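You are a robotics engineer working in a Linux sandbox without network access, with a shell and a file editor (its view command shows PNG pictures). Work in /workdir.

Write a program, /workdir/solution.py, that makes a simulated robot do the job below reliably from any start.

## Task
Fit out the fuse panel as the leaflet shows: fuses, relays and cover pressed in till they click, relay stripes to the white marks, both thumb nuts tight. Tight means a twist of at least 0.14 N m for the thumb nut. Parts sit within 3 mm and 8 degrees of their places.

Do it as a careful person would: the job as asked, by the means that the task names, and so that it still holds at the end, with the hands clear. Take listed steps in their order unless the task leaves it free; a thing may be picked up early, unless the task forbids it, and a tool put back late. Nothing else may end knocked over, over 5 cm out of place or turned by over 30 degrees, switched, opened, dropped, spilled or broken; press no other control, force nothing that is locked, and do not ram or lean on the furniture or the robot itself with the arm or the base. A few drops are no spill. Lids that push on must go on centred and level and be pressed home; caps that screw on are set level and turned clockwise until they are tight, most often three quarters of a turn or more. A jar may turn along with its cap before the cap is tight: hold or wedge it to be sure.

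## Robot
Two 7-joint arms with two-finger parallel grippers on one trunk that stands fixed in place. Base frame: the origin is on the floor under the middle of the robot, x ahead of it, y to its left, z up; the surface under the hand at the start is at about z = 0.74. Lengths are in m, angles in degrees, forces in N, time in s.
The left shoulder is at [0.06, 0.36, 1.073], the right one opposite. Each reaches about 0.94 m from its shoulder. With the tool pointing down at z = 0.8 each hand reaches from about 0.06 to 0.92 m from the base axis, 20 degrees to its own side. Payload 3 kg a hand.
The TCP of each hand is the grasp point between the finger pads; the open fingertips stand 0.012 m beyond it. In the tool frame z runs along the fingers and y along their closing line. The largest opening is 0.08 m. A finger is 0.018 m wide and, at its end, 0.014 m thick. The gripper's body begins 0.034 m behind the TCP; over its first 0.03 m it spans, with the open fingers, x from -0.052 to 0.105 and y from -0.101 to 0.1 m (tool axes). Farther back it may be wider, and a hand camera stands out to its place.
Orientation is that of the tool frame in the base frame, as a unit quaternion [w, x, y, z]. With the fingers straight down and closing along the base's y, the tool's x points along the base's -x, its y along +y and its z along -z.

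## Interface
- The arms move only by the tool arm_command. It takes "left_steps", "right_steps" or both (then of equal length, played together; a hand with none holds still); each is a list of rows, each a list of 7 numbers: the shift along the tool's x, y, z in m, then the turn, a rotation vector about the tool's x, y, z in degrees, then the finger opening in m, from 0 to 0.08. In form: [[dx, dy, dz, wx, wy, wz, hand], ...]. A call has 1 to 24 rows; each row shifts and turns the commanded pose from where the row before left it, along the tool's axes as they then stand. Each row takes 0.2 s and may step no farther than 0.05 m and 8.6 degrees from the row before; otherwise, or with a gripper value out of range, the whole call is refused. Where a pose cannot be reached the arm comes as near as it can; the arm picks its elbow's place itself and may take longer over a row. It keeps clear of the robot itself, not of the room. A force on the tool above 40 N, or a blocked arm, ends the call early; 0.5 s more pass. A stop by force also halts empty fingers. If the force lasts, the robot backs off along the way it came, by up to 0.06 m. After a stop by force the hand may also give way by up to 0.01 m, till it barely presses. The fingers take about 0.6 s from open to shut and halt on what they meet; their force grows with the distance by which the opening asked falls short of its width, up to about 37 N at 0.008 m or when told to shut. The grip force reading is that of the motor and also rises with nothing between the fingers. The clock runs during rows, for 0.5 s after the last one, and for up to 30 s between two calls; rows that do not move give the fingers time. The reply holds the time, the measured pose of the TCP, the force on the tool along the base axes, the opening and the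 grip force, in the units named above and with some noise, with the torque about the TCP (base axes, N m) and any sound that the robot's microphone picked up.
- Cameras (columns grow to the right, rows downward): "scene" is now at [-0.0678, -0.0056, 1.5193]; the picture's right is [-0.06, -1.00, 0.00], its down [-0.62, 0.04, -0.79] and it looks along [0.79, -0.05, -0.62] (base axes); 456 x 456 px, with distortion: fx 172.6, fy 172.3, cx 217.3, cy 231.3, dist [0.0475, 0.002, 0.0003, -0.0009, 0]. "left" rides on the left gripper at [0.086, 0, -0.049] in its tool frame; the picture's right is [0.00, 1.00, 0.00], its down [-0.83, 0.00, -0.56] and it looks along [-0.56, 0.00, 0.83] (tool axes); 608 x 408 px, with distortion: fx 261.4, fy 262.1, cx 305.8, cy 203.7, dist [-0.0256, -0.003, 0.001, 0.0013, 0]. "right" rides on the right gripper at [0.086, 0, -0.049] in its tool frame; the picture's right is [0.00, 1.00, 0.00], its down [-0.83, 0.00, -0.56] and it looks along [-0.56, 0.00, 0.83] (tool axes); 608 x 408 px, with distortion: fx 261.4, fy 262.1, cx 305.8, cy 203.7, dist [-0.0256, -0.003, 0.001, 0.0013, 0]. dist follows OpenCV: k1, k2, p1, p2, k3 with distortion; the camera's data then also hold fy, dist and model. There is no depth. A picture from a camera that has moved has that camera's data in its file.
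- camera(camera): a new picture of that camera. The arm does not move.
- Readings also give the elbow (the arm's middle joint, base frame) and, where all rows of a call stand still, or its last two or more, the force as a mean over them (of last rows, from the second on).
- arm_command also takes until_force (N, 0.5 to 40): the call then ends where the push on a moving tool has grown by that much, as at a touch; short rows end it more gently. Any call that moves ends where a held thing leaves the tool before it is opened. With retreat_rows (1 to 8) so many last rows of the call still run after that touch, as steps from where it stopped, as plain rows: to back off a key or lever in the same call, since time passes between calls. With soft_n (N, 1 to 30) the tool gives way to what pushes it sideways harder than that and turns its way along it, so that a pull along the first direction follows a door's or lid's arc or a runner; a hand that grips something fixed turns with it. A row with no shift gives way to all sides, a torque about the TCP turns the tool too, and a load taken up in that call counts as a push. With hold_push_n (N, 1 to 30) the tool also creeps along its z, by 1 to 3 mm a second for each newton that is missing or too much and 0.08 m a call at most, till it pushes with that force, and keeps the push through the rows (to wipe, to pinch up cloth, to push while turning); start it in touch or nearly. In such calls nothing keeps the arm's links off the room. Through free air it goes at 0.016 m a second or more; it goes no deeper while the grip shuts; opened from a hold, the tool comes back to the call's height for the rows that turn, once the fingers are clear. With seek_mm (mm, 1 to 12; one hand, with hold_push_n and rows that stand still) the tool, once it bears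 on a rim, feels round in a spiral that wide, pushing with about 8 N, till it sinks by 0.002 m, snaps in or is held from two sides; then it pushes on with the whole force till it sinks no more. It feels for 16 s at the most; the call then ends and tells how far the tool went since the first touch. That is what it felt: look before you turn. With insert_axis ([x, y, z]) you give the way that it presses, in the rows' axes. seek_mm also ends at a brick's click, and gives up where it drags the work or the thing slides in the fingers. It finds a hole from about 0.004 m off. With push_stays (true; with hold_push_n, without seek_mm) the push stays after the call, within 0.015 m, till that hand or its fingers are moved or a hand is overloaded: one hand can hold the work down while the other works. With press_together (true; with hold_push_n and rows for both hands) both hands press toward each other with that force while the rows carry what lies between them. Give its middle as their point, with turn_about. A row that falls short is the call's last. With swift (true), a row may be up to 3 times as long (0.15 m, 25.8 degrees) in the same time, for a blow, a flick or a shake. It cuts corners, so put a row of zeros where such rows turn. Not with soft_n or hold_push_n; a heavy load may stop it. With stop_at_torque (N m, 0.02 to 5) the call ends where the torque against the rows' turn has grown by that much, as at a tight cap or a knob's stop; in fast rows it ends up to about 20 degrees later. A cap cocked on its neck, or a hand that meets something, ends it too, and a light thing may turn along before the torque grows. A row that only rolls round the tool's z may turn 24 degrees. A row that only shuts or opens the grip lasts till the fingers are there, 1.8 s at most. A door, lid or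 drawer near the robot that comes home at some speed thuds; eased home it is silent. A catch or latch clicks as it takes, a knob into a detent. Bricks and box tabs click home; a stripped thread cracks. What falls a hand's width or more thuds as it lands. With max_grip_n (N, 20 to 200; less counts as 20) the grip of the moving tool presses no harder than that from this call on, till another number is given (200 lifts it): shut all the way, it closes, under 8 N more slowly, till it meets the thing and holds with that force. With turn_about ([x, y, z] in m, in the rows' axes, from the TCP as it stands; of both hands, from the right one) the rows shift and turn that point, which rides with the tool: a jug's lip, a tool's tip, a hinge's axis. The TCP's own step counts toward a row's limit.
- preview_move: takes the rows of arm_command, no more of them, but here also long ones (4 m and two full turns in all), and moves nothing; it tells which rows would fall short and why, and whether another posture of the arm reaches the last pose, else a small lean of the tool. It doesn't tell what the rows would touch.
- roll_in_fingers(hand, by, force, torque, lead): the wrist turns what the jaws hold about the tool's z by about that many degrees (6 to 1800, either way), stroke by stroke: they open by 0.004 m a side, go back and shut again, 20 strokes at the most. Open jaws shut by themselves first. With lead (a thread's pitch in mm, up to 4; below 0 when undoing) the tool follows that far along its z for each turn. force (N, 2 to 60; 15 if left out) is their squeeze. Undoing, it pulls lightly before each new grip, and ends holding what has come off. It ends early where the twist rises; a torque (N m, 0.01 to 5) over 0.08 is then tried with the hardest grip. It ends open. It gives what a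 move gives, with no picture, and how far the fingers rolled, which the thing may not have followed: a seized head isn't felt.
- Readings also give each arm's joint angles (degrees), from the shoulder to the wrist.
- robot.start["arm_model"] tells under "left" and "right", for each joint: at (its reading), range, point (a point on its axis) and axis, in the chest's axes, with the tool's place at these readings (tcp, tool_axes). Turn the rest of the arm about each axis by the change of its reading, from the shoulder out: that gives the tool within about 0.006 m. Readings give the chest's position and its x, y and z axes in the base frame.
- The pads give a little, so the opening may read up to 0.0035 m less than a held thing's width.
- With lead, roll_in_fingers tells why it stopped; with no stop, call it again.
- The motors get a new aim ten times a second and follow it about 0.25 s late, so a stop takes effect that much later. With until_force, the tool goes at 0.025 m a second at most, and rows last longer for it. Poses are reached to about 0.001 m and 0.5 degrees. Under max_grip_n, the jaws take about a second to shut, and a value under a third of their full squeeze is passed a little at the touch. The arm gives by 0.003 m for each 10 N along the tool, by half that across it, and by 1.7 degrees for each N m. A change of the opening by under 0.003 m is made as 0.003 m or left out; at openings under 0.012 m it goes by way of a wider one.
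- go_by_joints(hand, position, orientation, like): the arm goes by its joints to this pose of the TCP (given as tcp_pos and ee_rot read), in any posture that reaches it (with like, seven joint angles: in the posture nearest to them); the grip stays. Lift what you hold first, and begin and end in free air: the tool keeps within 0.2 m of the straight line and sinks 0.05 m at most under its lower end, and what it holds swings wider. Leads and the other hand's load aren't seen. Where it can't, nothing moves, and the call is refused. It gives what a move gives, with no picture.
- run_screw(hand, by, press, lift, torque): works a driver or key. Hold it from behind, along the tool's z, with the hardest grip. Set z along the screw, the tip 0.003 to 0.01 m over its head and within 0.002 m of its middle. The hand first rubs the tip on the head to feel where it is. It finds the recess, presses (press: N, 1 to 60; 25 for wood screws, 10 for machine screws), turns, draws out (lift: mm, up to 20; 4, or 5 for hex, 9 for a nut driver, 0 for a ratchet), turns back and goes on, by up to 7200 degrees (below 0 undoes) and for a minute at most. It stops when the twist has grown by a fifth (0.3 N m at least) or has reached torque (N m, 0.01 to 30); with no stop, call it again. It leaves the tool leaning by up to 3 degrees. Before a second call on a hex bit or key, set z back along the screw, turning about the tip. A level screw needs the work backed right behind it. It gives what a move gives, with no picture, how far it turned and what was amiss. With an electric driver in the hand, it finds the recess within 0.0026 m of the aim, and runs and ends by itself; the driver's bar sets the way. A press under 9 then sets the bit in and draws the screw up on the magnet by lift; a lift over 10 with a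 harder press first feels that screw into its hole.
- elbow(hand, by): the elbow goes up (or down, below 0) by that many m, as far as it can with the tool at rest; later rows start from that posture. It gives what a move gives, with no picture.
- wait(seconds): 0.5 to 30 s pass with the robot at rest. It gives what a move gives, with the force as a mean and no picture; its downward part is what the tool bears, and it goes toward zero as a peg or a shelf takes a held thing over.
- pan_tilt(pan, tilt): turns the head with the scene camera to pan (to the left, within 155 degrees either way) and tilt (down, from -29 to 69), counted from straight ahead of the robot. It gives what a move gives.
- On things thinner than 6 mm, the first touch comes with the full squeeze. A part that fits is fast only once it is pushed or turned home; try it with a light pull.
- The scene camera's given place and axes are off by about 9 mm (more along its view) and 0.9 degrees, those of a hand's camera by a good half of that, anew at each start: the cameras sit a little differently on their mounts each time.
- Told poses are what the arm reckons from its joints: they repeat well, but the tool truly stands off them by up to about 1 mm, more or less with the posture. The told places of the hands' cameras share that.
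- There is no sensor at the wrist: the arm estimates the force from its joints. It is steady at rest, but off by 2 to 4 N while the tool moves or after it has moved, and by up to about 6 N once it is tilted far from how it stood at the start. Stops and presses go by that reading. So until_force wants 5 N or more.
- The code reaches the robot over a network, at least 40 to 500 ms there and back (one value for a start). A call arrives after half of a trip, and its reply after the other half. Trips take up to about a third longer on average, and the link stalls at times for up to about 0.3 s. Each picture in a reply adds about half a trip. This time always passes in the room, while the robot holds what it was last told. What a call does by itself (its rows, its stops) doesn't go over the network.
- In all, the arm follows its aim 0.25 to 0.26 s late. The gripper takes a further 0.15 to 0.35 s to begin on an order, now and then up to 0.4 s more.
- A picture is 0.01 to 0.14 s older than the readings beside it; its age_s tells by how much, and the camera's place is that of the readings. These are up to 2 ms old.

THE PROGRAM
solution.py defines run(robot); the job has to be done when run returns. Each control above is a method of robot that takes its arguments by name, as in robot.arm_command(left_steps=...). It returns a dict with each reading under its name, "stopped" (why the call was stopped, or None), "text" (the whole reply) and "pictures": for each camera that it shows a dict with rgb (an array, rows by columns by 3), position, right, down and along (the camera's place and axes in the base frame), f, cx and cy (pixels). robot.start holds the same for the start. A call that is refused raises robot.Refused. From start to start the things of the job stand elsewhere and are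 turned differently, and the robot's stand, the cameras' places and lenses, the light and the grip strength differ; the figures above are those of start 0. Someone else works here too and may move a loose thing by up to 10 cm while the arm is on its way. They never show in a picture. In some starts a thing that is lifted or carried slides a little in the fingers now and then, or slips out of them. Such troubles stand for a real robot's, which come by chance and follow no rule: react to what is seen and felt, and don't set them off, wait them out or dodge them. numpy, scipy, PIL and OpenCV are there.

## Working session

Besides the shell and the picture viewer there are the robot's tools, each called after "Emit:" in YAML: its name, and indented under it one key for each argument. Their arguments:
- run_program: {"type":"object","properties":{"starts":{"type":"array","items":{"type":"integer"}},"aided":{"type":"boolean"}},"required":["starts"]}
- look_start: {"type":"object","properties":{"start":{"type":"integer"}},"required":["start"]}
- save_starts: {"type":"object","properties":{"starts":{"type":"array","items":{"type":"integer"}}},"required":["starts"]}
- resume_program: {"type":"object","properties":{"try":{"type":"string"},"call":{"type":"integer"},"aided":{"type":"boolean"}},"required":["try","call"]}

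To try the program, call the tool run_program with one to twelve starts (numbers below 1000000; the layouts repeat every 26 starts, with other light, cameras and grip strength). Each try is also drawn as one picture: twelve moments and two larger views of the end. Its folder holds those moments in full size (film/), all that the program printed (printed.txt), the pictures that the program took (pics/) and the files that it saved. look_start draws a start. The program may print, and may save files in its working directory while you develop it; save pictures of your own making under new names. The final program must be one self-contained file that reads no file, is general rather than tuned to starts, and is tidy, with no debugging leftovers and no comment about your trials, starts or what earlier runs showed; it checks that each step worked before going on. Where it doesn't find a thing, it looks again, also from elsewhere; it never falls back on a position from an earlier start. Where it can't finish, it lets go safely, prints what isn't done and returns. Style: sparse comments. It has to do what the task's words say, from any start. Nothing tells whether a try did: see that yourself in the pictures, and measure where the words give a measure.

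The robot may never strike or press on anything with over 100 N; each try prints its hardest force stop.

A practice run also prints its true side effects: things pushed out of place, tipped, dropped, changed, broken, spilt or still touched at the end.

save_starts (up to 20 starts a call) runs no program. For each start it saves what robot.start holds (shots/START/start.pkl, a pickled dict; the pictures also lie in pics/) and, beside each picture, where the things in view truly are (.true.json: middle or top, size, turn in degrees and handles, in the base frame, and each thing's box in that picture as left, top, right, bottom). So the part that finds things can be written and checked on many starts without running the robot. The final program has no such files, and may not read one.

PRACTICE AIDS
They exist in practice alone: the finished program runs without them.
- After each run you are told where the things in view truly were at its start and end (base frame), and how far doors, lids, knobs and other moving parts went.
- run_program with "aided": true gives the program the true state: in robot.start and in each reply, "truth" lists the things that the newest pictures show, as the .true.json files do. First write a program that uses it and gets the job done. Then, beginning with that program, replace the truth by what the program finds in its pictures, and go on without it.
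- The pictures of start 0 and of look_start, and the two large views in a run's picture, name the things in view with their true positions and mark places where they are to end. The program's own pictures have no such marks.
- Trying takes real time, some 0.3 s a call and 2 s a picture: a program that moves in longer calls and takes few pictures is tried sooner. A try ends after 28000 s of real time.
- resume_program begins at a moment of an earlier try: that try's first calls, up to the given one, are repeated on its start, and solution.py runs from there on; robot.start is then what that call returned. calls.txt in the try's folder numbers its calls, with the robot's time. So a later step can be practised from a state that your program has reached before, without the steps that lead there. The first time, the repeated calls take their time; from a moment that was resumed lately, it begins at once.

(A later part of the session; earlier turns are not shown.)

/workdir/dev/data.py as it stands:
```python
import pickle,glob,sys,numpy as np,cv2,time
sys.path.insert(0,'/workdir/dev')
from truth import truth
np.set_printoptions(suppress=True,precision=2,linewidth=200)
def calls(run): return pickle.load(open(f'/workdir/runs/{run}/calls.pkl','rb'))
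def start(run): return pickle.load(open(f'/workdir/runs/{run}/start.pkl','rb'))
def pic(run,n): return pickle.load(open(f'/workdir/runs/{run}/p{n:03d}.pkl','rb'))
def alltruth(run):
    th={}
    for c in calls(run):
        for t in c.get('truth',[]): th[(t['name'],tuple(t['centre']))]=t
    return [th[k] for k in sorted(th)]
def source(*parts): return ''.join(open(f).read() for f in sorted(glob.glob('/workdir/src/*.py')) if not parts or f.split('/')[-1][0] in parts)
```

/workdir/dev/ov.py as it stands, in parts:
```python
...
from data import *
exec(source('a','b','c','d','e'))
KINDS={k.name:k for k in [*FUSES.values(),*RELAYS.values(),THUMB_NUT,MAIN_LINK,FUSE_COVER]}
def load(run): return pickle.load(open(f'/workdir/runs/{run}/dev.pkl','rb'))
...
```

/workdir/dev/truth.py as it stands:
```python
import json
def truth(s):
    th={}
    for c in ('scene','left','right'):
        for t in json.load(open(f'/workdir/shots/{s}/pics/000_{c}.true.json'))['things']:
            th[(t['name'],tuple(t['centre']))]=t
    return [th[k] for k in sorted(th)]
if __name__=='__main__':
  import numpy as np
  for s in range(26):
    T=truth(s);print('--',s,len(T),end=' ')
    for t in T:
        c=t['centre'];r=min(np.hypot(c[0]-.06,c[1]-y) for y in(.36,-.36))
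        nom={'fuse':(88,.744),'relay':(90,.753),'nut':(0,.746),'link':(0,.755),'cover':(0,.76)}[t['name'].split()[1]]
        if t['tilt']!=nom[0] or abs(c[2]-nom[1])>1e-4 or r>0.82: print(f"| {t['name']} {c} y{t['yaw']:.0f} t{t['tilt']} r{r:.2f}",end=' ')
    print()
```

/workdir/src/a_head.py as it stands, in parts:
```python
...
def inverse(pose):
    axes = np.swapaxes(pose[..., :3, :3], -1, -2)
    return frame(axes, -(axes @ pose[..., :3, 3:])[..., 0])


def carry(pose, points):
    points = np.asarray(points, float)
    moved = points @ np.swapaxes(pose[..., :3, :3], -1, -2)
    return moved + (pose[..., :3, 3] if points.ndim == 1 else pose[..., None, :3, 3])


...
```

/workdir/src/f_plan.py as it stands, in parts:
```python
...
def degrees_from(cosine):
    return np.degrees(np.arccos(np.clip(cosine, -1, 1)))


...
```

Emit:
run_program:
  starts: [0,3]
  aided: true

```text
start 0: the program ran to its end; ended at 2778 s after 1682 calls; force stops 7, the hardest at 186 N; side effects: none; picture: runs/016_start0/film.png
truly, at the start (base frame, m): copper link middle [0.556, -0.226, 0.755], turned 7.0 degrees; green fuse middle [0.492, 0.102, 0.744], turned -103.0 degrees; yellow fuse middle [0.795, 0.011, 0.749], turned -16.0 degrees; orange fuse middle [0.525, 0.2, 0.744], turned -134.0 degrees; yellow fuse middle [0.45, -0.047, 0.744], turned -106.0 degrees; blue fuse middle [0.464, 0.201, 0.744], turned 6.0 degrees; green fuse middle [0.53, -0.112, 0.744], turned 139.0 degrees; red fuse middle [0.491, 0.023, 0.744], turned 84.0 degrees; yellow fuse middle [0.552, 0.069, 0.744], turned 139.0 degrees; black relay middle [0.796, -0.27, 0.753], turned -111.0 degrees; blue relay middle [0.814, -0.154, 0.753], turned 15.0 degrees; black relay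 middle [0.674, -0.44, 0.753], turned 157.0 degrees; brown relay middle [0.879, -0.38, 0.753], turned -90.0 degrees; thumb nut middle [0.533, -0.365, 0.746], turned -87.0 degrees; thumb nut middle [0.768, -0.4, 0.746], turned 92.0 degrees; fuse cover middle [0.668, 0.388, 0.76], turned -3.0 degrees
truly, at the end (base frame, m): copper link middle [0.666, -0.167, 0.77], turned -90.0 degrees; green fuse middle [0.631, 0.052, 0.779], turned -90.0 degrees; yellow fuse middle [0.631, -0.102, 0.779], turned -90.0 degrees; orange fuse middle [0.631, 0.008, 0.779], turned 90.0 degrees; yellow fuse middle [0.63, 0.03, 0.779], turned -90.0 degrees; blue fuse middle [0.63, -0.036, 0.779], turned 90.0 degrees; green fuse middle [0.631, -0.058, 0.779], turned -90.0 degrees; red fuse middle [0.63, -0.08, 0.779], turned 90.0 degrees; yellow fuse middle [0.63, -0.014, 0.779], turned 90.0 degrees; black relay middle [0.707, 0.053, 0.778], turned -90.0 degrees; blue relay middle [0.708, 0.003, 0.778], turned -90.0 degrees; black relay middle [0.708, -0.047, 0.778], turned -90.0 degrees; brown relay middle [0.708, -0.098, 0.778], turned -90.0 degrees; thumb nut middle [0.533, -0.365, 0.746], turned -87.0 degrees; thumb nut middle [0.768, -0.4, 0.746], turned 92.0 degrees; fuse cover middle [0.668, 0.388, 0.76], turned -3.0 degrees
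Not done: main link, thumb nut 1, thumb nut 2, fuse cover
EV lay; black relay 1@105 offer: it sits badly in the fingers; lay; black relay 1@150 offer: it sits badly in the fingers; lay; lay; blue relay 2@294 offer: it did not go onto its seat; lay; lay; lay; yellow fuse 2@560 pick: it has moved; lay; lay; lay; lay; orange fuse 3@699 pick: it has moved; lay; lay; main link@1027 lay_link: it does not lie flat on its studs; survey; main link@1103 pick: the jaws missed it; main link@1121 pick: the jaws missed it; survey; main link@1198 pick: it slipped out of the fingers; survey; main link@1264 pick: it slipped out of the fingers; survey; main link@1348 pick: it slipped out of the fingers; survey; main link@1426 pick: it slipped out of the fingers; survey; main link@1492 pick: it slipped out of the fingers; survey; main link@1576 pick: the hand met something on its way; main link@1577 lay_down: it slipped out of the fingers; survey; main link@1657 pic

start 3: the program ran to its end; ended at 1177 s after 673 calls; force stops 0; side effects: none; picture: runs/016_start3/film.png
truly, at the start (base frame, m): copper link middle [0.6, -0.242, 0.755], turned 1.0 degrees; green fuse middle [0.738, 0.211, 0.744], turned -70.0 degrees; yellow fuse middle [0.509, 0.191, 0.744], turned -31.0 degrees; orange fuse middle [0.573, 0.299, 0.745], turned 180.0 degrees; yellow fuse middle [0.721, 0.477, 0.744], turned 81.0 degrees; blue fuse middle [0.484, 0.04, 0.744], turned -120.0 degrees; green fuse middle [0.562, 0.006, 0.744], turned 45.0 degrees; red fuse middle [0.658, 0.16, 0.744], turned -131.0 degrees; yellow fuse middle [0.519, 0.268, 0.744], turned -128.0 degrees; black relay middle [0.758, -0.022, 0.753], turned -13.0 degrees; blue relay middle [0.526, -0.065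, 0.753], turned 176.0 degrees; black relay middle [0.416, -0.195, 0.753], turned -13.0 degrees; brown relay middle [0.452, -0.088, 0.753], turned -136.0 degrees; thumb nut middle [0.786, -0.201, 0.746], turned -168.0 degrees; thumb nut middle [0.496, -0.256, 0.746], turned -63.0 degrees; fuse cover middle [0.811, 0.295, 0.76], turned -95.0 degrees
truly, at the end (base frame, m): copper link middle [0.6, -0.242, 0.755], turned 1.0 degrees; green fuse middle [0.631, 0.102, 0.779], turned -90.0 degrees; yellow fuse middle [0.509, 0.191, 0.744], turned -31.0 degrees; orange fuse middle [0.452, -0.06, 0.744], turned 180.0 degrees; yellow fuse middle [0.631, 0.08, 0.779], turned 90.0 degrees; blue fuse middle [0.484, 0.04, 0.744], turned -120.0 degrees; green fuse middle [0.441, -0.14, 0.744], turned -179.0 degrees; red fuse middle [0.658, 0.16, 0.744], turned -131.0 degrees; yellow fuse middle [0.519, 0.268, 0.744], turned -128.0 degrees; black relay middle [0.708, 0.002, 0.779], turned -90.0 degrees; blue relay middle [0.708, 0.053, 0.778], turned -90.0 degrees; black relay middle [0.708, 0.103, 0.778], turned -91.0 degrees; brown relay middle [0.708, -0.047, 0.778], turned -90.0 degrees; thumb nut middle [0.786, -0.201, 0.746], turned -168.0 degrees; thumb nut middle [0.496, -0.256, 0.746], turned -63.0 degrees; fuse cover middle [0.811, 0.295, 0.76], turned -95.0 degrees
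Not done: orange fuse 3, yellow fuse 4, blue fuse 5, green fuse 6, red fuse 7, yellow fuse 8, main link, thumb nut 1, thumb nut 2, fuse cover
EV blue relay 2@157 offer: it did not go onto its seat; lay; lay; lay; lay; lay; orange fuse 3@491 pick: it has moved; lay; lay; lay; lay; lay; lay; lay; lay
```

```bash
cd /workdir; tail -1 runs/016_start0/trace.txt; sed -n '/^\[1010\]/,/^\[1028\]/p' runs/016_start0/trace.txt | cut -c1-240; sed -n '/^\[1570\]/,/^\[1580\]/p' runs/016_start0/trace.txt | cut -c1-330; grep -n -i "stopped\|overload" runs/016_start0/trace.txt | grep -v FORCE | cut -c1-330
```

```text
[1667] real 2720 cpu 186
[1010]   arm_co r 7 0.034000000000000426 {'until_force': 8} t 1664.1 [0.5556, -0.2262, 0.7614] F [2.5, -1.0, 0.0] Mz 0.17 w 0.034 q [13, 29, 1, 133, -4, 16, -78]  
[1011]   arm_co r 1 0.034000000000000426  t 1665.1 [0.5555, -0.2262, 0.7615] F [2.4, -1.1, 0.0] Mz 0.17 w 0.034 q [13, 29, 1, 133, -4, 16, -78]  
[1012]   arm_co r 1 0.0 {'max_grip_n': 200} t 1666.7 [0.5567, -0.2264, 0.7613] F [2.6, -1.2, 0.1] Mz 0.11 w 0.0188 q [13, 30, 2, 133, -4, 16, -78]  
[1013]   arm_co r 2 0.0  t 1667.9 [0.556, -0.2258, 0.8172] F [2.0, -0.5, -0.9] Mz 0.11 w 0.0188 q [12, 21, 3, 135, -4, 23, -79]  
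[1013] << pick  = right
[1013] >> lay_link right main link
[1013] >> offer right main link 0.0085
[1014]   go_by_ r 0   t 1671.4 [0.665, -0.1667, 0.8805] F [2.0, -0.7, -0.3] Mz -0.06 w 0.0188 q [17, 29, 0, 108, 0, 43, 17] like [17, 29, 1, 108, -1, 43, 18] 
[1015]   arm_co r 3 0.0  t 1672.9 [0.665, -0.1665, 0.7991] F [1.8, -0.4, -0.4] Mz 0.08 w 0.0188 q [18, 38, 0, 107, -1, 35, 19]  
[1016]   arm_co r 1 0.0  t 1673.8 [0.6651, -0.1667, 0.7995] F [1.8, -0.2, 0.0] Mz 0.08 w 0.0188 q [18, 38, 0, 107, -1, 35, 19]  
[1017]   picture 153 right
[1017] << find_held <copper link m0.00 [0.3, 0.0, 5.5] z[0.0, 0.0, 1.0] x[1.0, 0.0, -0.0] w19.8> = <copper link m0.64 [-0.9, -0.0, 5.7] z[-0.0, 0.0, 1.0] x[1.0, 0.0, 0.0] w19.8>
[1017] << panel_offset T([630.0, -24.3, 739.2] yaw180 tilt180) = [1.4, -0.36, 0.72]
[1018]   arm_co r 2 0.0  t 1675.5 [0.6645, -0.1672, 0.7917] F [1.7, 0.1, -0.1] Mz -0.01 w 0.0188 q [17, 39, 0, 107, 0, 35, 18]  
[1019]   arm_co r 2 0.0  t 1676.6 [0.6652, -0.1668, 0.7904] F [1.9, -0.5, 0.3] Mz -0.07 w 0.0188 q [18, 39, 0, 107, -1, 34, 18]  
[1020]   arm_co r 2 0.0  t 1677.8 [0.6654, -0.167, 0.7914] F [1.8, -0.2, 0.5] Mz 0.08 w 0.0188 q [17, 39, 1, 107, 0, 35, 17]  
[1021]   arm_co r 6 0.0 {'until_force': 7} t 1679.8 [0.6649, -0.1665, 0.7821] F [1.6, -0.4, 0.6] Mz 0.07 w 0.0188 q [18, 40, 0, 106, 0, 34, 18]  stopped in row 6 (right hand): FORCE; 's line, as far along as the tool got
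[1021] << offer  = T([665.0, -166.9, 775.6] yaw0 tilt0)
[1022]   arm_co r 1 0.0318  t 1681.3 [0.6648, -0.1665, 0.7821] F [1.5, -0.4, 0.4] Mz 0.04 w 0.032 q [18, 40, 0, 106, 0, 34, 18]  
[1023]   arm_co r 2 0.0318  t 1682.5 [0.6644, -0.1669, 0.8162] F [2.9, -0.9, -0.1] Mz 0.09 w 0.032 q [18, 36, 0, 107, 0, 37, 18]  
[1023] >> prod right main link 8
[1024]   arm_co r 1 0.0  t 1683.8 [0.6645, -0.1669, 0.8164] F [2.8, -1.0, 0.2] Mz 0.09 w 0.0 q [18, 36, 0, 107, 0, 37, 18]  
[1025]   arm_co r 1 0.0  t 1684.8 [0.6647, -0.1668, 0.802] F [2.5, -0.8, 0.7] Mz 0.11 w 0.0 q [17, 37, 0, 108, 0, 35, 18]  
[1026]   arm_co r 14 0.0 {'until_force': 8} t 1687.4 [0.6653, -0.1665, 0.7849] F [1.6, -0.4, 1.4] Mz 0.15 w 0.0 q [17, 40, 0, 107, 0, 34, 18]  stopped in row 9 (right hand): FORCE; 's line, as far along as the tool got
[1027]   arm_co r 2 0.0  t 1688.5 [0.6647, -0.166, 0.8348] F [3.0, -1.5, 1.0] Mz 0.16 w 0.0 q [18, 34, 0, 108, 0, 39, 18]  
[1027] << prod  = 0.0023
[1027] !! SETBACK in lay_link right main link : it does not lie flat on its studs
[1027] >> stand_down 
[1028]   go_by_ r 0   t 1691.4 [0.4196, -0.42, 1.0199] F [2.8, -0.7, -0.6] Mz -0.05 w 0.0 q [-5, -29, -5, 156, -3, 53, -7] like [-5, -29, -4, 155, -2, 54, -7] 
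[1570]   arm_co r 1 0.03399999999999998  t 2612.5 [0.6657, -0.1596, 0.8264] F [1.0, -0.7, -1.0] Mz 0.0 w 0.0337 q [16, 36, 3, 105, -12, 43, -152]  
[1571]   picture 299 right
[1571] << follow <copper link m0.70 [665.9, -166.5, 771.7] z[-0.0, -0.12, -0.99] x[1.0, 0.0, -0.0] w0.0> = <copper link m0.83 [664.7, -167.9, 771.6] z[0.01, -0.12, -0.99] x[1.0, -0.0, 0.01] w0.0>
[1572]   arm_co r 1 0.03399999999999998  t 2614.0 [0.6654, -0.164, 0.8064] F [1.4, -0.1, -0.6] Mz -0.11 w 0.0337 q [16, 38, 3, 105, -12, 41, -152]  
[1573]   arm_co r 7 0.03399999999999998 {'until_force': 8} t 2616.3 [0.6644, -0.1673, 0.781] F [1.5, -0.1, 0.2] Mz 0.1 w 0.0337 q [16, 41, 3, 104, -13, 38, -152]  
[1574]   arm_co r 1 0.03399999999999998  t 2617.3 [0.6644, -0.1668, 0.7823] F [1.5, 0.0, -0.2] Mz 0.12 w 0.0337 q [16, 40, 3, 104, -13, 38, -152]  
[1575]   arm_co r 1 0.0 {'max_grip_n': 200} t 2623.0 [0.665, -0.1636, 0.782] F [4.2, 4.8, -1.7] Mz 0.0 w 0.0215 q [16, 41, 3, 104, -13, 38, -152]  
[1576]   arm_co r 2 0.0  t 2624.2 [0.6635, -0.1632, 0.7879] F [1.0, 0.5, -0.9] Mz -0.01 w 0.0215 q [16, 40, 4, 104, -14, 39, -151]  stopped in row 2 (right hand): the force on the tool passed its limit at 186 N (the readings are from after the stop); the commanded pose is now the measured one
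[1576] !! SETBACK in pick <copper link m0.70 [665.9, -166.5, 771.7] z[-0.0, -0.12, -0.99] x[1.0, 0.0, -0.0] w0.0> main link : the hand met something on its way
[1576] >> stand_down 
[1576] >> lay_down right
[1577]   arm_co r 4 0.0  t 2625.9 [0.6635, -0.1638, 0.8757] F [3.0, 0.0, -1.9] Mz 0.08 w 0.0 q [14, 30, 6, 106, -12, 47, -152]  
[1577] !! SETBACK in lay_down right : it slipped out of the fingers
[1578]   go_by_ r 0   t 2630.3 [0.4195, -0.4198, 1.0198] F [1.6, -1.0, 0.2] Mz 0.11 w 0.0 q [-6, -29, -3, 156, -2, 53, -8] like [-5, -29, -4, 155, -2, 54, -7] 
[1578] >> fit main link
[1578] >> inspect <copper link m0.00 [663.5, -163.8, 739.2] z[0.0, 0.0, 1.0] x[1.0, 0.0, 0.0] w0.0>
[1579]   go_by_ r 0   t 2632.6 [0.591, -0.2087, 0.8837] F [1.6, -0.8, -0.2] Mz 0.01 w 0.0 q [13, 14, 3, 135, 7, 19, -20] like [14, 14, 2, 135, 7, 19, -21] 
[1580]   arm_co r 1 0.08  t 2634.3 [0.5908, -0.2087, 0.8838] F [1.4, -0.6, -0.1] Mz 0.02 w 0.0799 q [13, 14, 3, 135, 7, 19, -20]  
490:[342]   arm_co r 12 0.0 {'until_force': 28} t 567.5 [0.7083, 0.0034, 0.7988] F [2.0, -1.3, 0.2] Mz 0.43 w 0.0251 q [22, 53, 8, 81, 5, 42, -68]  heard: snap | stopped in row 10 (right hand): the force on the tool passed its limit at 40 N (the readings are from after the stop); the commanded pose is now the measured one
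1703:[1198]   arm_co r 2 0.0  t 1974.2 [0.6644, -0.1634, 0.7876] F [1.9, 1.1, -0.8] Mz -0.08 w 0.0056 q [20, 40, -1, 104, -9, 39, 26]  stopped in row 2 (right hand): the force on the tool passed its limit at 168 N (the readings are from after the stop); the commanded pose is now the measured one
1784:[1264]   arm_co r 2 0.0  t 2091.8 [0.6643, -0.164, 0.7807] F [0.7, -1.0, 0.4] Mz 0.07 w 0.0294 q [18, 41, 0, 104, -9, 38, -154]  stopped in row 2 (right hand): the force on the tool passed its limit at 49 N (the readings are from after the stop); the commanded pose is now the measured one
1883:[1348]   arm_co r 2 0.0  t 2232.0 [0.6639, -0.163, 0.7842] F [1.9, 1.7, -1.6] Mz -0.03 w 0.0261 q [20, 41, -1, 104, -10, 39, 27]  stopped in row 2 (right hand): the force on the tool passed its limit at 99 N (the readings are from after the stop); the commanded pose is now the measured one
1976:[1426]   arm_co r 2 0.0  t 2364.8 [0.6631, -0.1636, 0.7822] F [0.6, 1.5, -0.4] Mz 0.07 w 0.0317 q [16, 41, 3, 104, -14, 38, -151]  stopped in row 2 (right hand): the force on the tool passed its limit at 49 N (the readings are from after the stop); the commanded pose is now the measured one
2057:[1492]   arm_co r 2 0.0  t 2481.5 [0.6656, -0.163, 0.7856] F [1.2, -0.4, 4.5] Mz 0.03 w 0.0 q [20, 41, 0, 103, -9, 40, 26]  stopped in row 2 (right hand): the force on the tool passed its limit at 46 N (the readings are from after the stop); the commanded pose is now the measured one
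2156:[1576]   arm_co r 2 0.0  t 2624.2 [0.6635, -0.1632, 0.7879] F [1.0, 0.5, -0.9] Mz -0.01 w 0.0215 q [16, 40, 4, 104, -14, 39, -151]  stopped in row 2 (right hand): the force on the tool passed its limit at 186 N (the readings are from after the stop); the commanded pose is now the measured one
```

```bash
cd /workdir; sed -n '/^\[1028\]/,/^\[1125\]/p' runs/016_start0/trace.txt | grep -v "^\[10[3-7]" | cut -c1-240 | tail -62; python3 - <<'E'
import sys; sys.path.insert(0,'dev')
from data import *
for i,c in enumerate(calls('016_start0')):
    if 1000<i<1110:
        for t in c.get('truth',[]):
            if 'link' in t['name'] and c['call']=='camera': print(i,t)
E
```

```text
[1086]   arm_co r 1 0.08  t 1776.8 [0.5986, -0.0426, 0.9168] F [2.4, -0.3, -1.1] Mz -0.01 w 0.0799 q [29, 22, 2, 115, -10, 38, 49]  
[1087]   picture 171 right
[1087]    stock <thumb nut m0.85 [534.3, -365.5, 748.2] z[-0.02, 0.06, -1.0] x[0.99, 0.1, -0.02] w0.0>
 <thumb nut m0.81 [768.6, -400.9, 748.5] z[0.07, -0.03, -1.0] x[0.95, -0.29, 0.08] w0.0>
 <copper link m0.59 [664.6, -166.7, 770.6] z[-0.01, 0.05, -1.0] x[1.0, -0.02, -0.02] w0.0>
 <fuse cover m0.55 [668.9, 389.6, 758.0] z[-0.01, 0.02, -1.0] x[1.0, -0.05, -0.01] w0.0>

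[1087] >> inspect <copper link m0.59 [664.6, -166.7, 770.6] z[-0.01, 0.05, -1.0] x[1.0, -0.02, -0.02] w0.0>
[1088]   go_by_ r 0   t 1787.6 [0.6336, -0.1702, 0.8633] F [1.8, -0.9, 0.2] Mz -0.02 w 0.0799 q [17, 24, 1, 124, -11, 21, 28] like [19, 24, -1, 124, -10, 21, 27] 
[1089]   arm_co r 1 0.08  t 1788.6 [0.6336, -0.1697, 0.8635] F [1.7, -0.5, 0.2] Mz 0.0 w 0.0799 q [17, 24, 1, 124, -11, 22, 28]  
[1090]   picture 172 right
[1091]   go_by_ r 0   t 1792.2 [0.6677, -0.1781, 0.8679] F [2.2, -0.6, -0.3] Mz 0.05 w 0.0799 q [14, 30, 3, 108, -2, 42, -72] like [15, 30, 1, 108, -1, 42, -73] 
[1092]   arm_co r 1 0.08  t 1793.3 [0.6676, -0.178, 0.8679] F [2.1, -0.6, -0.3] Mz 0.06 w 0.0799 q [14, 30, 3, 108, -2, 42, -72]  
[1093]   picture 173 right
[1093] << inspect  = <copper link m0.67 [665.4, -167.1, 771.6] z[-0.02, -0.12, -0.99] x[1.0, -0.01, -0.02] w0.0>
[1093] >> pick <copper link m0.67 [665.4, -167.1, 771.6] z[-0.02, -0.12, -0.99] x[1.0, -0.01, -0.02] w0.0> main link
[1093]    grasp G(s1.1 right T([665.6, -167.1, 780.6] yaw-1 tilt1) open34 <copper link m0.00 [-0.0, 0.0, 8.9] z[0.0, -0.0, 1.0] x[-1.0, -0.0, 0.0] w20.0>)
[1094]   go_by_ r 0   t 1799.6 [0.6671, -0.1674, 0.8263] F [2.0, 0.5, -0.4] Mz 0.05 w 0.0799 q [17, 35, 1, 106, 0, 40, 18] like [17, 35, 1, 106, 0, 40, 18] 
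[1095]   arm_co r 1 0.03424565012502351  t 1801.5 [0.6671, -0.1675, 0.8253] F [2.0, 0.5, -0.4] Mz 0.06 w 0.034 q [17, 35, 1, 106, 0, 39, 18]  
[1096]   arm_co r 1 0.03424565012502351  t 1802.4 [0.6671, -0.1675, 0.8253] F [2.0, 0.4, -0.4] Mz 0.07 w 0.034 q [17, 35, 1, 106, 0, 39, 18]  
[1097]   picture 174 right
[1097] << follow <copper link m0.67 [665.4, -167.1, 771.6] z[-0.02, -0.12, -0.99] x[1.0, -0.01, -0.02] w0.0> = <copper link m0.79 [666.1, -166.9, 771.7] z[-0.02, -0.12, -0.99] x[1.0, -0.02, -0.02] w0.0>
[1098]   arm_co r 1 0.03424565012502351  t 1803.9 [0.6661, -0.167, 0.8063] F [2.2, 1.4, 0.4] Mz 0.18 w 0.034 q [16, 37, 1, 106, 0, 38, 18]  
[1099]   arm_co r 7 0.03424565012502351 {'until_force': 8} t 1806.0 [0.6665, -0.1669, 0.7807] F [2.2, 0.6, -0.3] Mz 0.25 w 0.034 q [17, 40, 1, 105, -1, 36, 19]  
[1100]   arm_co r 1 0.03424565012502351  t 1807.0 [0.6663, -0.1666, 0.7795] F [2.4, 0.6, -0.2] Mz 0.11 w 0.034 q [17, 40, 1, 105, 0, 35, 18]  
[1101]   arm_co r 1 0.0 {'max_grip_n': 200} t 1808.4 [0.6664, -0.1671, 0.7796] F [1.9, 0.1, -0.3] Mz -0.05 w 0.0257 q [17, 40, 1, 105, 0, 35, 18]  
[1102]   arm_co r 1 0.03424565012502351  t 1810.1 [0.6664, -0.1671, 0.7796] F [2.6, 0.5, -0.4] Mz 0.12 w 0.034 q [17, 40, 1, 105, 0, 35, 18]  
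[1103]   arm_co r 2 0.03424565012502351  t 1811.2 [0.6665, -0.1668, 0.8257] F [2.0, -1.0, -0.8] Mz 0.04 w 0.034 q [17, 35, 1, 106, 0, 40, 18]  
[1103] !! SETBACK in pick <copper link m0.67 [665.4, -167.1, 771.6] z[-0.02, -0.12, -0.99] x[1.0, -0.01, -0.02] w0.0> main link : the jaws missed it
[1103] >> stand_down 
[1104]   go_by_ r 0   t 1814.1 [0.4198, -0.4198, 1.0203] F [2.2, 0.1, -1.5] Mz 0.14 w 0.034 q [-5, -29, -4, 156, -3, 53, -7] like [-5, -29, -4, 155, -2, 54, -7] 
[1104] >> fit main link
[1104] >> inspect <copper link m0.67 [665.4, -167.1, 771.6] z[-0.02, -0.12, -0.99] x[1.0, -0.01, -0.02] w0.0>
[1105]   go_by_ r 0   t 1816.6 [0.6406, -0.1849, 0.8642] F [1.1, 0.3, -0.3] Mz 0.14 w 0.034 q [14, 24, 3, 124, 4, 21, -17] like [14, 24, 3, 124, 5, 21, -18] 
[1106]   arm_co r 1 0.08  t 1818.2 [0.6404, -0.1852, 0.8644] F [1.3, 0.3, -0.3] Mz 0.14 w 0.0799 q [13, 24, 3, 124, 4, 21, -17]  
[1107]   arm_co r 1 0.08  t 1819.1 [0.6404, -0.1852, 0.8644] F [1.2, 0.3, -0.3] Mz 0.14 w 0.0799 q [13, 24, 3, 124, 4, 21, -17]  
[1108]   picture 175 right
[1109]   go_by_ r 0   t 1822.5 [0.6741, -0.1757, 0.8688] F [1.8, -0.2, -0.6] Mz -0.05 w 0.0799 q [13, 31, 4, 106, -3, 43, -102] like [15, 31, 2, 107, -1, 43, -102] 
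[1110]   arm_co r 1 0.08  t 1823.4 [0.6739, -0.1757, 0.8687] F [1.7, 0.2, -0.4] Mz 0.0 w 0.0799 q [13, 31, 4, 107, -3, 43, -102]  
[1111]   picture 176 right
[1111] << inspect  = <copper link m0.35 [665.7, -166.9, 771.0] z[-0.03, -0.12, -0.99] x[1.0, -0.01, -0.03] w0.0>
[1111] >> pick <copper link m0.35 [665.7, -166.9, 771.0] z[-0.03, -0.12, -0.99] x[1.0, -0.01, -0.03] w0.0> main link
[1111]    grasp G(s0.8 right T([665.9, -166.9, 780.2] yaw180 tilt2) open34 <copper link m0.00 [0.0, 0.0, 9.1] z[-0.0, 0.0, 1.0] x[1.0, 0.0, 0.0] w20.0>)
[1112]   go_by_ r 0   t 1828.7 [0.6672, -0.1668, 0.8251] F [1.9, 0.2, -0.2] Mz 0.09 w 0.0799 q [15, 35, 2, 106, -2, 40, -161] like [15, 35, 3, 106, -2, 40, -161] 
[1113]   arm_co r 1 0.03425684178582659  t 1830.3 [0.6673, -0.1667, 0.8254] F [1.9, 0.2, -0.2] Mz 0.09 w 0.0347 q [15, 35, 2, 106, -2, 40, -161]  
[1114]   arm_co r 1 0.03425684178582659  t 1831.3 [0.6673, -0.1667, 0.8253] F [1.9, 0.2, -0.2] Mz 0.1 w 0.0347 q [15, 35, 2, 106, -2, 40, -161]  
[1115]   picture 177 right
[1115] << follow <copper link m0.35 [665.7, -166.9, 771.0] z[-0.03, -0.12, -0.99] x[1.0, -0.01, -0.03] w0.0> = <copper link m0.74 [664.0, -168.6, 771.0] z[-0.01, -0.12, -0.99] x[1.0, -0.02, -0.01] w0.0>
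[1116]   arm_co r 1 0.03425684178582659  t 1832.7 [0.665, -0.1687, 0.8056] F [2.0, -0.1, -0.4] Mz 0.03 w 0.0347 q [15, 37, 3, 106, -2, 38, -161]  
[1117]   arm_co r 7 0.03425684178582659 {'until_force': 8} t 1834.8 [0.6643, -0.1688, 0.7796] F [2.2, -1.2, -0.9] Mz 0.01 w 0.0347 q [15, 40, 3, 105, -2, 36, -161]  
[1118]   arm_co r 1 0.03425684178582659  t 1835.8 [0.6641, -0.1688, 0.7804] F [1.7, -1.0, -0.9] Mz 0.01 w 0.0347 q [15, 40, 3, 106, -2, 36, -161]  
[1119]   arm_co r 1 0.0 {'max_grip_n': 200} t 1837.2 [0.6642, -0.1674, 0.7806] F [2.8, 2.6, -0.6] Mz -0.37 w 0.0257 q [14, 40, 3, 105, -2, 36, -162]  
[1120]   arm_co r 1 0.03425684178582659  t 1838.6 [0.6639, -0.1684, 0.7806] F [2.6, -0.9, -1.1] Mz 0.06 w 0.0337 q [15, 40, 3, 105, -2, 36, -161]  
[1121]   arm_co r 2 0.03425684178582659  t 1839.8 [0.6655, -0.1693, 0.8251] F [2.5, -0.7, -0.7] Mz 0.12 w 0.0337 q [14, 35, 4, 107, -2, 39, -161]  
[1121] !! SETBACK in pick <copper link m0.35 [665.7, -166.9, 771.0] z[-0.03, -0.12, -0.99] x[1.0, -0.01, -0.03] w0.0> main link : the jaws missed it
[1121] >> stand_down 
[1122]   go_by_ r 0   t 1844.4 [0.4202, -0.4199, 1.02] F [1.4, -0.9, -0.5] Mz -0.03 w 0.0337 q [-6, -29, -4, 156, -2, 53, -8] like [-5, -29, -4, 155, -2, 54, -7] 
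[1122] >> fit main link
[1122] >> inspect <copper link m0.35 [665.7, -166.9, 771.0] z[-0.03, -0.12, -0.99] x[1.0, -0.01, -0.03] w0.0>
[1123]   go_by_ r 0   t 1846.9 [0.6401, -0.1848, 0.8643] F [1.5, 0.1, -0.5] Mz 0.07 w 0.0337 q [14, 24, 3, 124, 4, 21, -17] like [14, 24, 3, 124, 5, 21, -18] 
[1124]   arm_co r 1 0.08  t 1848.7 [0.6402, -0.185, 0.8643] F [1.6, 0.0, -0.4] Mz 0.08 w 0.0799 q [14, 24, 3, 124, 4, 21, -17]  
[1125]   arm_co r 1 0.08  t 1849.7 [0.6402, -0.185, 0.8643] F [1.5, 0.0, -0.4] Mz 0.09 w 0.0799 q [14, 24, 3, 124, 4, 21, -17]  
1003 {'name': 'copper link', 'centre': [0.556, -0.226, 0.755], 'size': [0.02, 0.076, 0.003], 'yaw': 7.0, 'tilt': 0, 'foot_top_z': [0.754, 0.757]}
1007 {'name': 'copper link', 'centre': [0.556, -0.226, 0.755], 'size': [0.02, 0.076, 0.003], 'yaw': 7.0, 'tilt': 0, 'foot_top_z': [0.754, 0.757]}
1007 {'name': 'link rest', 'centre': [0.556, -0.226, 0.747], 'size': [0.1, 0.032, 0.014], 'yaw': -83.0, 'tilt': 0, 'foot_top_z': [0.74, 0.754]}
1016 {'name': 'copper link', 'centre': [0.665, -0.167, 0.794], 'size': [0.02, 0.076, 0.003], 'yaw': -90.0, 'tilt': 1, 'foot_top_z': [0.792, 0.795]}
1016 {'name': 'link rest', 'centre': [0.556, -0.226, 0.747], 'size': [0.1, 0.032, 0.014], 'yaw': -83.0, 'tilt': 0, 'foot_top_z': [0.74, 0.754]}
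1032 {'name': 'copper link', 'centre': [0.665, -0.167, 0.77], 'size': [0.02, 0.076, 0.003], 'yaw': -91.0, 'tilt': 0, 'foot_top_z': [0.769, 0.772]}
1035 {'name': 'copper link', 'centre': [0.665, -0.167, 0.77], 'size': [0.02, 0.076, 0.003], 'yaw': -91.0, 'tilt': 0, 'foot_top_z': [0.769, 0.772]}
1038 {'name': 'copper link', 'centre': [0.665, -0.167, 0.77], 'size': [0.02, 0.076, 0.003], 'yaw': -91.0, 'tilt': 0, 'foot_top_z': [0.769, 0.772]}
1041 {'name': 'copper link', 'centre': [0.665, -0.167, 0.77], 'size': [0.02, 0.076, 0.003], 'yaw': -91.0, 'tilt': 0, 'foot_top_z': [0.769, 0.772]}
1044 {'name': 'copper link', 'centre': [0.665, -0.167, 0.77], 'size': [0.02, 0.076, 0.003], 'yaw': -91.0, 'tilt': 0, 'foot_top_z': [0.769, 0.772]}
1047 {'name': 'copper link', 'centre': [0.665, -0.167, 0.77], 'size': [0.02, 0.076, 0.003], 'yaw': -91.0, 'tilt': 0, 'foot_top_z': [0.769, 0.772]}
1051 {'name': 'copper link', 'centre': [0.665, -0.167, 0.77], 'size': [0.02, 0.076, 0.003], 'yaw': -91.0, 'tilt': 0, 'foot_top_z': [0.769, 0.772]}
1054 {'name': 'copper link', 'centre': [0.665, -0.167, 0.77], 'size': [0.02, 0.076, 0.003], 'yaw': -91.0, 'tilt': 0, 'foot_top_z': [0.769, 0.772]}
1054 {'name': 'link rest', 'centre': [0.556, -0.226, 0.747], 'size': [0.1, 0.032, 0.014], 'yaw': -83.0, 'tilt': 0, 'foot_top_z': [0.74, 0.754]}
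1057 {'name': 'copper link', 'centre': [0.665, -0.167, 0.77], 'size': [0.02, 0.076, 0.003], 'yaw': -91.0, 'tilt': 0, 'foot_top_z': [0.769, 0.772]}
1057 {'name': 'link rest', 'centre': [0.556, -0.226, 0.747], 'size': [0.1, 0.032, 0.014], 'yaw': -83.0, 'tilt': 0, 'foot_top_z': [0.74, 0.754]}
1060 {'name': 'copper link', 'centre': [0.665, -0.167, 0.77], 'size': [0.02, 0.076, 0.003], 'yaw': -91.0, 'tilt': 0, 'foot_top_z': [0.769, 0.772]}
1060 {'name': 'link rest', 'centre': [0.556, -0.226, 0.747], 'size': [0.1, 0.032, 0.014], 'yaw': -83.0, 'tilt': 0, 'foot_top_z': [0.74, 0.754]}
1063 {'name': 'copper link', 'centre': [0.665, -0.167, 0.77], 'size': [0.02, 0.076, 0.003], 'yaw': -91.0, 'tilt': 0, 'foot_top_z': [0.769, 0.772]}
1066 {'name': 'copper link', 'centre': [0.665, -0.167, 0.77], 'size': [0.02, 0.076, 0.003], 'yaw': -91.0, 'tilt': 0, 'foot_top_z': [0.769, 0.772]}
1070 {'name': 'copper link', 'centre': [0.665, -0.167, 0.77], 'size': [0.02, 0.076, 0.003], 'yaw': -91.0, 'tilt': 0, 'foot_top_z': [0.769, 0.772]}
1073 {'name': 'copper link', 'centre': [0.665, -0.167, 0.77], 'size': [0.02, 0.076, 0.003], 'yaw': -91.0, 'tilt': 0, 'foot_top_z': [0.769, 0.772]}
1076 {'name': 'copper link', 'centre': [0.665, -0.167, 0.77], 'size': [0.02, 0.076, 0.003], 'yaw': -91.0, 'tilt': 0, 'foot_top_z': [0.769, 0.772]}
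1080 {'name': 'copper link', 'centre': [0.665, -0.167, 0.77], 'size': [0.02, 0.076, 0.003], 'yaw': -91.0, 'tilt': 0, 'foot_top_z': [0.769, 0.772]}
1080 {'name': 'link rest', 'centre': [0.556, -0.226, 0.747], 'size': [0.1, 0.032, 0.014], 'yaw': -83.0, 'tilt': 0, 'foot_top_z': [0.74, 0.754]}
1083 {'name': 'copper link', 'centre': [0.665, -0.167, 0.77], 'size': [0.02, 0.076, 0.003], 'yaw': -91.0, 'tilt': 0, 'foot_top_z': [0.769, 0.772]}
1086 {'name': 'copper link', 'centre': [0.665, -0.167, 0.77], 'size': [0.02, 0.076, 0.003], 'yaw': -91.0, 'tilt': 0, 'foot_top_z': [0.769, 0.772]}
1086 {'name': 'link rest', 'centre': [0.556, -0.226, 0.747], 'size': [0.1, 0.032, 0.014], 'yaw': -83.0, 'tilt': 0, 'foot_top_z': [0.74, 0.754]}
1089 {'name': 'copper link', 'centre': [0.665, -0.167, 0.77], 'size': [0.02, 0.076, 0.003], 'yaw': -91.0, 'tilt': 0, 'foot_top_z': [0.769, 0.772]}
1089 {'name': 'link rest', 'centre': [0.556, -0.226, 0.747], 'size': [0.1, 0.032, 0.014], 'yaw': -83.0, 'tilt': 0, 'foot_top_z': [0.74, 0.754]}
1092 {'name': 'copper link', 'centre': [0.665, -0.167, 0.77], 'size': [0.02, 0.076, 0.003], 'yaw': -91.0, 'tilt': 0, 'foot_top_z': [0.769, 0.772]}
1092 {'name': 'link rest', 'centre': [0.556, -0.226, 0.747], 'size': [0.1, 0.032, 0.014], 'yaw': -83.0, 'tilt': 0, 'foot_top_z': [0.74, 0.754]}
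1096 {'name': 'copper link', 'centre': [0.665, -0.167, 0.77], 'size': [0.02, 0.076, 0.003], 'yaw': -91.0, 'tilt': 0, 'foot_top_z': [0.769, 0.772]}
1096 {'name': 'link rest', 'centre': [0.556, -0.226, 0.747], 'size': [0.1, 0.032, 0.014], 'yaw': -83.0, 'tilt': 0, 'foot_top_z': [0.74, 0.754]}
1107 {'name': 'copper link', 'centre': [0.665, -0.167, 0.77], 'size': [0.02, 0.076, 0.003], 'yaw': -91.0, 'tilt': 0, 'foot_top_z': [0.769, 0.772]}
1107 {'name': 'link rest', 'centre': [0.556, -0.226, 0.747], 'size': [0.1, 0.032, 0.014], 'yaw': -83.0, 'tilt': 0, 'foot_top_z': [0.74, 0.754]}
```

```bash
cd /workdir/dev; cat > acc.py <<'E'
"""acc.py runs... : errors of logged fits against the aided truth"""
from ov import *
def middle(kind,P):
    c=kind.shape.corners; return carry(P,(c.min(0)+c.max(0))/2)
def true_at(cs,i,name,p):
    ts=[t for t in cs[i].get('truth',[]) if t['name']==name]
    return min(ts,key=lambda t:np.linalg.norm(np.array(t['centre'])-p)) if ts else None
def records(run):
    states,views=load(run); cs=calls(run); idx={c['n']:i for i,c in enumerate(cs) if 'n' in c}
    for name,n,cp,op,kn,P,m,prior in views:
        k=KINDS[kn]; t=true_at(cs,idx[n],kn,middle(k,P))
        if t: yield dict(run=run,name=name,n=n,cam=cp,kind=k,P=P,m=m,prior=prior,t=t,side=cs[idx[n]]['args']['camera'],tool=cp@inverse(states[-1]['mounts'][cs[idx[n]]['args']['camera']][1]),call=idx[n])
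if __name__=='__main__':
  rows=collections.defaultdict(list)
  for run in sys.argv[1:]:
    last=None
    for r in records(run):
        k,P,t=r['kind'],r['P'],r['t']; e=(middle(k,P)-t['centre'])*1e3; tilt=degrees_from(-P[2,2])-t['tilt']
        if r['name']=='find_held':
            T=r['tool']; e0=(middle(k,T@r['prior'])-t['centre'])*1e3; role='give' if r['prior'][2,2]<.7 else 'take' if abs(T[2,2])<.85 else 'seat'
            rows[role,k.family].append([*T[:3,:3].T@e,tilt,*T[:3,:3].T@e0,degrees_from(-(T@r['prior'])[2,2])-t['tilt'],r['m'],r['n']])
        elif r['name']=='follow' or last is not P:
            rows[r['name'],k.family].append([*e,tilt,e@P[:3,2],0,0,0,r['m'],r['n']])
        last=P
  for key in sorted(rows):
    a=np.array(rows[key]); print(key,len(a),'mean',a.mean(0)[:9].round(1),'sd',a.std(0)[:8].round(1),'worst',a[np.argsort(-np.linalg.norm(a[:,:3]-np.median(a[:,:3],0),axis=1))[:2]][:,[0,1,2,3,9]].round(1).tolist())
E
python3 acc.py 016_start0; python3 acc.py 016_start3; grep -h calibrate ../runs/016_*/trace.txt
```

```text
[42] << calibrate T([615.0, -35.0, 740.0] yaw-175 tilt180) = T([630.0, -24.3, 739.2] yaw180 tilt180)
[42] << calibrate T([620.0, 15.0, 740.0] yaw-175 tilt180) = T([629.3, 24.7, 740.1] yaw-180 tilt180)Traceback (most recent call last):
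  File "/workdir/dev/acc.py", line 18, in <module>
    k,P,t=r['kind'],r['P'],r['t']; e=(middle(k,P)-t['centre'])*1e3; tilt=degrees_from(-P[2,2])-t['tilt']
                                                                         ^^^^^^^^^^^^
NameError: name 'degrees_from' is not defined
Traceback (most recent call last):
  File "/workdir/dev/acc.py", line 18, in <module>
    k,P,t=r['kind'],r['P'],r['t']; e=(middle(k,P)-t['centre'])*1e3; tilt=degrees_from(-P[2,2])-t['tilt']
                                                                         ^^^^^^^^^^^^
NameError: name 'degrees_from' is not defined
```

```bash
cd /workdir/dev; sed -i "s/exec(source('a','b','c','d','e'))/exec(source())/" ov.py; python3 acc.py 016_start0; python3 acc.py 016_start3;  python3 - <<'E'
from data import *
for r in ('016_start0','016_start3'):
    print({t['name']:(t['centre'],t['size'],t['foot_top_z']) for t in alltruth(r) if 'panel' in t['name'] or 'block' in t['name']}, set(t['name'] for t in alltruth(r)))
    print({t['name']:t['size'] for t in alltruth(r)})
E
```

```text
('follow', 'fuse') 15 mean [-0.1  0.9  1.1 -7.2  1.9  0.   0.   0.   0.9] sd [3.9 3.1 1.  9.9 4.1 0.  0.  0. ] worst [[-12.6, 1.1, 0.3, -15.5, 94.0], [7.8, -6.3, 2.3, -16.1, 82.0]]
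('follow', 'link') 10 mean [-0.2 -0.4  1.5  6.4 -1.5  0.   0.   0.   0.7] sd [1.2 1.1 0.3 1.6 0.4 0.  0.  0. ] worst [[-1.5, 2.1, 1.7, 7.2, 320.0], [1.9, 0.3, 1.7, 7.0, 276.0]]
('follow', 'relay') 10 mean [-0.1 -0.2  1.1  1.7  1.   0.   0.   0.   0.9] sd [1.1 0.9 0.6 1.8 1.  0.  0.  0. ] worst [[2.8, -0.4, 1.2, 3.8, 36.0], [0.0, -2.4, 2.2, -0.0, 63.0]]
('give', 'fuse') 8 mean [ 1.5 -0.4 -0.8  2.8  1.7 -0.3 -1.4  0.2  0.6] sd [0.6 0.9 0.3 1.9 1.4 0.9 1.1 4.1] worst [[1.1, 1.1, -1.3, 2.0, 76.0], [1.9, -1.4, -0.2, 4.4, 113.0]]
('give', 'relay') 8 mean [ 1.6  0.1 -0.7  0.7  1.8  0.  -1.2  1.7  0.4] sd [1.4 0.9 0.8 0.6 1.4 0.9 0.8 2. ] worst [[-0.7, 1.4, 0.1, 1.2, 19.0], [0.1, 0.5, 0.5, 0.9, 25.0]]
('inspect', 'fuse') 17 mean [-0.1  1.3  1.2 -8.9  1.7  0.   0.   0.   1. ] sd [ 3.6  3.7  1.  10.2  4.2  0.   0.   0. ] worst [[-11.9, 0.7, 0.4, -15.5, 92.0], [7.8, -6.4, 2.3, -16.3, 80.0]]
('inspect', 'link') 10 mean [ 0.2 -0.1  1.5  6.4 -1.5  0.   0.   0.   0.6] sd [0.4 0.2 0.2 1.7 0.2 0.  0.  0. ] worst [[0.7, 0.1, 1.1, 7.0, 175.0], [0.5, -0.3, 1.1, 1.4, 150.0]]
('inspect', 'relay') 10 mean [-0.3 -0.9  1.1  1.8  0.7  0.   0.   0.   0.9] sd [0.8 0.5 0.6 2.1 0.6 0.  0.  0. ] worst [[1.8, -0.9, 1.2, 3.8, 34.0], [-1.5, -2.0, 2.2, -0.1, 61.0]]
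('seat', 'fuse') 10 mean [ 0.7 -0.2  0.5 -0.1  0.3 -0.3  0.2 -2.6  1.2] sd [0.7 0.8 1.6 3.2 0.8 0.8 1.2 1.3] worst [[1.9, -0.4, 3.3, -0.2, 133.0], [1.4, -0.7, 2.6, 7.0, 78.0]]
('seat', 'link') 1 mean [-0.9  0.1  0.5 -0.6  0.3  0.1  0.3 -0.7  0.6] sd [0. 0. 0. 0. 0. 0. 0. 0.] worst [[-0.9, 0.1, 0.5, -0.6, 153.0]]
('seat', 'relay') 16 mean [ 2.6 -0.5  0.1  1.6  2.4 -0.5 -0.3 -1.7  0.6] sd [1.3 0.6 1.1 4.8 1.  0.6 0.5 1.8] worst [[-0.6, 0.5, 1.8, -2.6, 33.0], [0.7, 0.6, -1.2, -3.3, 60.0]]
('take', 'fuse') 8 mean [ 0.8 -0.4 -0.9 -1.7  0.2 -0.6  0.4  2.7  0.9] sd [1.1 0.7 0.4 1.3 0.7 0.7 0.5 1.9] worst [[2.7, -1.2, -1.4, -0.7, 102.0], [-0.5, 0.6, -0.9, -0.6, 120.0]]
('take', 'relay') 7 mean [ 1.9 -0.4 -1.3  1.7  0.4 -0.5  0.3  0.5  0.8] sd [1.3 0.8 0.6 1.9 0.9 0.9 1.5 0.4] worst [[-0.2, 0.8, -0.8, 5.2, 32.0], [0.6, 0.4, -0.6, 4.0, 58.0]]
('follow', 'fuse') 13 mean [  0.   -0.9   1.6 -11.9  -1.1   0.    0.    0.    0.9] sd [0.6 0.6 0.9 8.6 0.4 0.  0.  0. ] worst [[0.9, -0.3, -0.1, -0.3, 59.0], [-0.4, 0.5, 0.9, 1.4, 53.0]]
('follow', 'relay') 6 mean [ 0.  -0.8  0.7  0.3  0.8  0.   0.   0.   0.8] sd [0.6 0.8 0.4 0.7 0.5 0.  0.  0. ] worst [[1.1, -2.0, 0.8, -0.6, 14.0], [-0.6, 0.5, 1.0, 0.2, 31.0]]
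('give', 'fuse') 2 mean [ 0.2 -0.6 -0.1  3.5  0.4 -0.5 -0.7  0.5  0.5] sd [0.1 0.4 0.6 1.5 0.7 0.6 0.1 1.5] worst [[0.3, -0.2, -0.7, 2.0, 60.0], [0.1, -0.9, 0.5, 5.0, 67.0]]
('give', 'relay') 5 mean [ 1.8  0.  -1.5  0.1  1.7 -0.1 -1.3  0.6  0.4] sd [1.5 0.6 1.1 0.6 0.7 0.5 0.4 0.8] worst [[-0.5, -0.4, 0.2, 0.7, 41.0], [0.4, -0.7, -0.8, 0.8, 32.0]]
('inspect', 'fuse') 14 mean [ -0.1  -0.5   1.8 -12.7  -1.    0.    0.    0.    0.8] sd [0.6 0.8 0.9 8.9 0.4 0.  0.  0. ] worst [[0.5, -0.9, -0.1, -0.4, 57.0], [-1.0, 0.5, 0.9, 1.2, 51.0]]
('inspect', 'relay') 6 mean [-0.6 -0.3  0.7  0.3  0.7  0.   0.   0.   0.9] sd [0.4 0.9 0.4 0.9 1.  0.  0.  0. ] worst [[0.1, -1.8, 0.5, -0.0, 35.0], [-0.6, -1.3, -0.1, -0.1, 44.0]]
('seat', 'fuse') 3 mean [-0.  -0.6  0.3  1.9 -0.4 -0.6  0.5 -3.7  1.2] sd [0.8 0.4 1.3 3.3 1.  0.3 1.5 1.5] worst [[-1.0, -0.5, 2.2, 5.4, 62.0], [1.0, -0.2, -0.7, -2.6, 69.0]]
('seat', 'relay') 11 mean [ 1.2 -0.9 -1.  -0.4  1.2 -0.9 -1.1 -0.9  0.6] sd [0.7 0.6 0.6 0.8 0.8 0.6 0.3 1.2] worst [[2.3, 0.6, 0.5, -1.8, 34.0], [-0.4, -0.9, -1.0, -0.1, 17.0]]
('take', 'fuse') 2 mean [ 0.3 -0.1 -0.9 -3.2  1.3 -0.3 -1.5  3.6  0.9] sd [0.5 0.7 0.2 0.2 0.4 0.8 0.6 1.5] worst [[-0.2, -0.8, -0.6, -3.0, 61.0], [0.8, 0.5, -1.1, -3.4, 68.0]]
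('take', 'relay') 5 mean [ 1.5 -0.5 -1.6  1.3 -0.4 -0.5  0.7  0.1  0.8] sd [0.4 0.5 0.3 1.3 1.1 0.4 1.7 0.6] worst [[2.4, 0.3, -2.0, 3.7, 33.0], [1.5, -1.1, -1.8, 0.2, 22.0]]
{} {'link rest', 'yellow fuse', 'blue fuse', 'fuse leaflet', 'fuse cover', 'red fuse', 'thumb nut', 'black relay', 'green fuse', 'orange fuse', 'brown relay', 'fuse holder', 'relay holder', 'copper link', 'blue relay'}
{'black relay': [0.026, 0.026, 0.036], 'blue fuse': [0.009, 0.029, 0.034], 'blue relay': [0.026, 0.026, 0.036], 'brown relay': [0.026, 0.026, 0.036], 'copper link': [0.02, 0.076, 0.003], 'fuse cover': [0.193, 0.045, 0.04], 'fuse holder': [0.164, 0.112, 0.018], 'fuse leaflet': [0.42, 0.193, 0.265], 'green fuse': [0.009, 0.029, 0.034], 'link rest': [0.1, 0.032, 0.014], 'orange fuse': [0.009, 0.029, 0.034], 'red fuse': [0.009, 0.029, 0.034], 'relay holder': [0.11, 0.112, 0.017], 'thumb nut': [0.021, 0.021, 0.013], 'yellow fuse': [0.009, 0.029, 0.034]}
{} {'link rest', 'yellow fuse', 'blue fuse', 'fuse leaflet', 'fuse cover', 'red fuse', 'thumb nut', 'black relay', 'green fuse', 'orange fuse', 'brown relay', 'fuse holder', 'relay holder', 'copper link', 'blue relay'}
{'black relay': [0.026, 0.026, 0.036], 'blue fuse': [0.009, 0.029, 0.034], 'blue relay': [0.026, 0.026, 0.036], 'brown relay': [0.026, 0.026, 0.036], 'copper link': [0.02, 0.076, 0.003], 'fuse cover': [0.193, 0.045, 0.04], 'fuse holder': [0.164, 0.112, 0.018], 'fuse leaflet': [0.42, 0.193, 0.265], 'green fuse': [0.009, 0.029, 0.034], 'link rest': [0.1, 0.032, 0.014], 'orange fuse': [0.009, 0.029, 0.034], 'red fuse': [0.009, 0.029, 0.034], 'relay holder': [0.11, 0.112, 0.017], 'thumb nut': [0.021, 0.021, 0.013], 'yellow fuse': [0.009, 0.029, 0.034]}
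```

```bash
cd /workdir/dev; python3 ov.py 016_start0 80 81 82 92 93 94 016_start3:78 79 80 51 52 53
```

```text
(no output)
```

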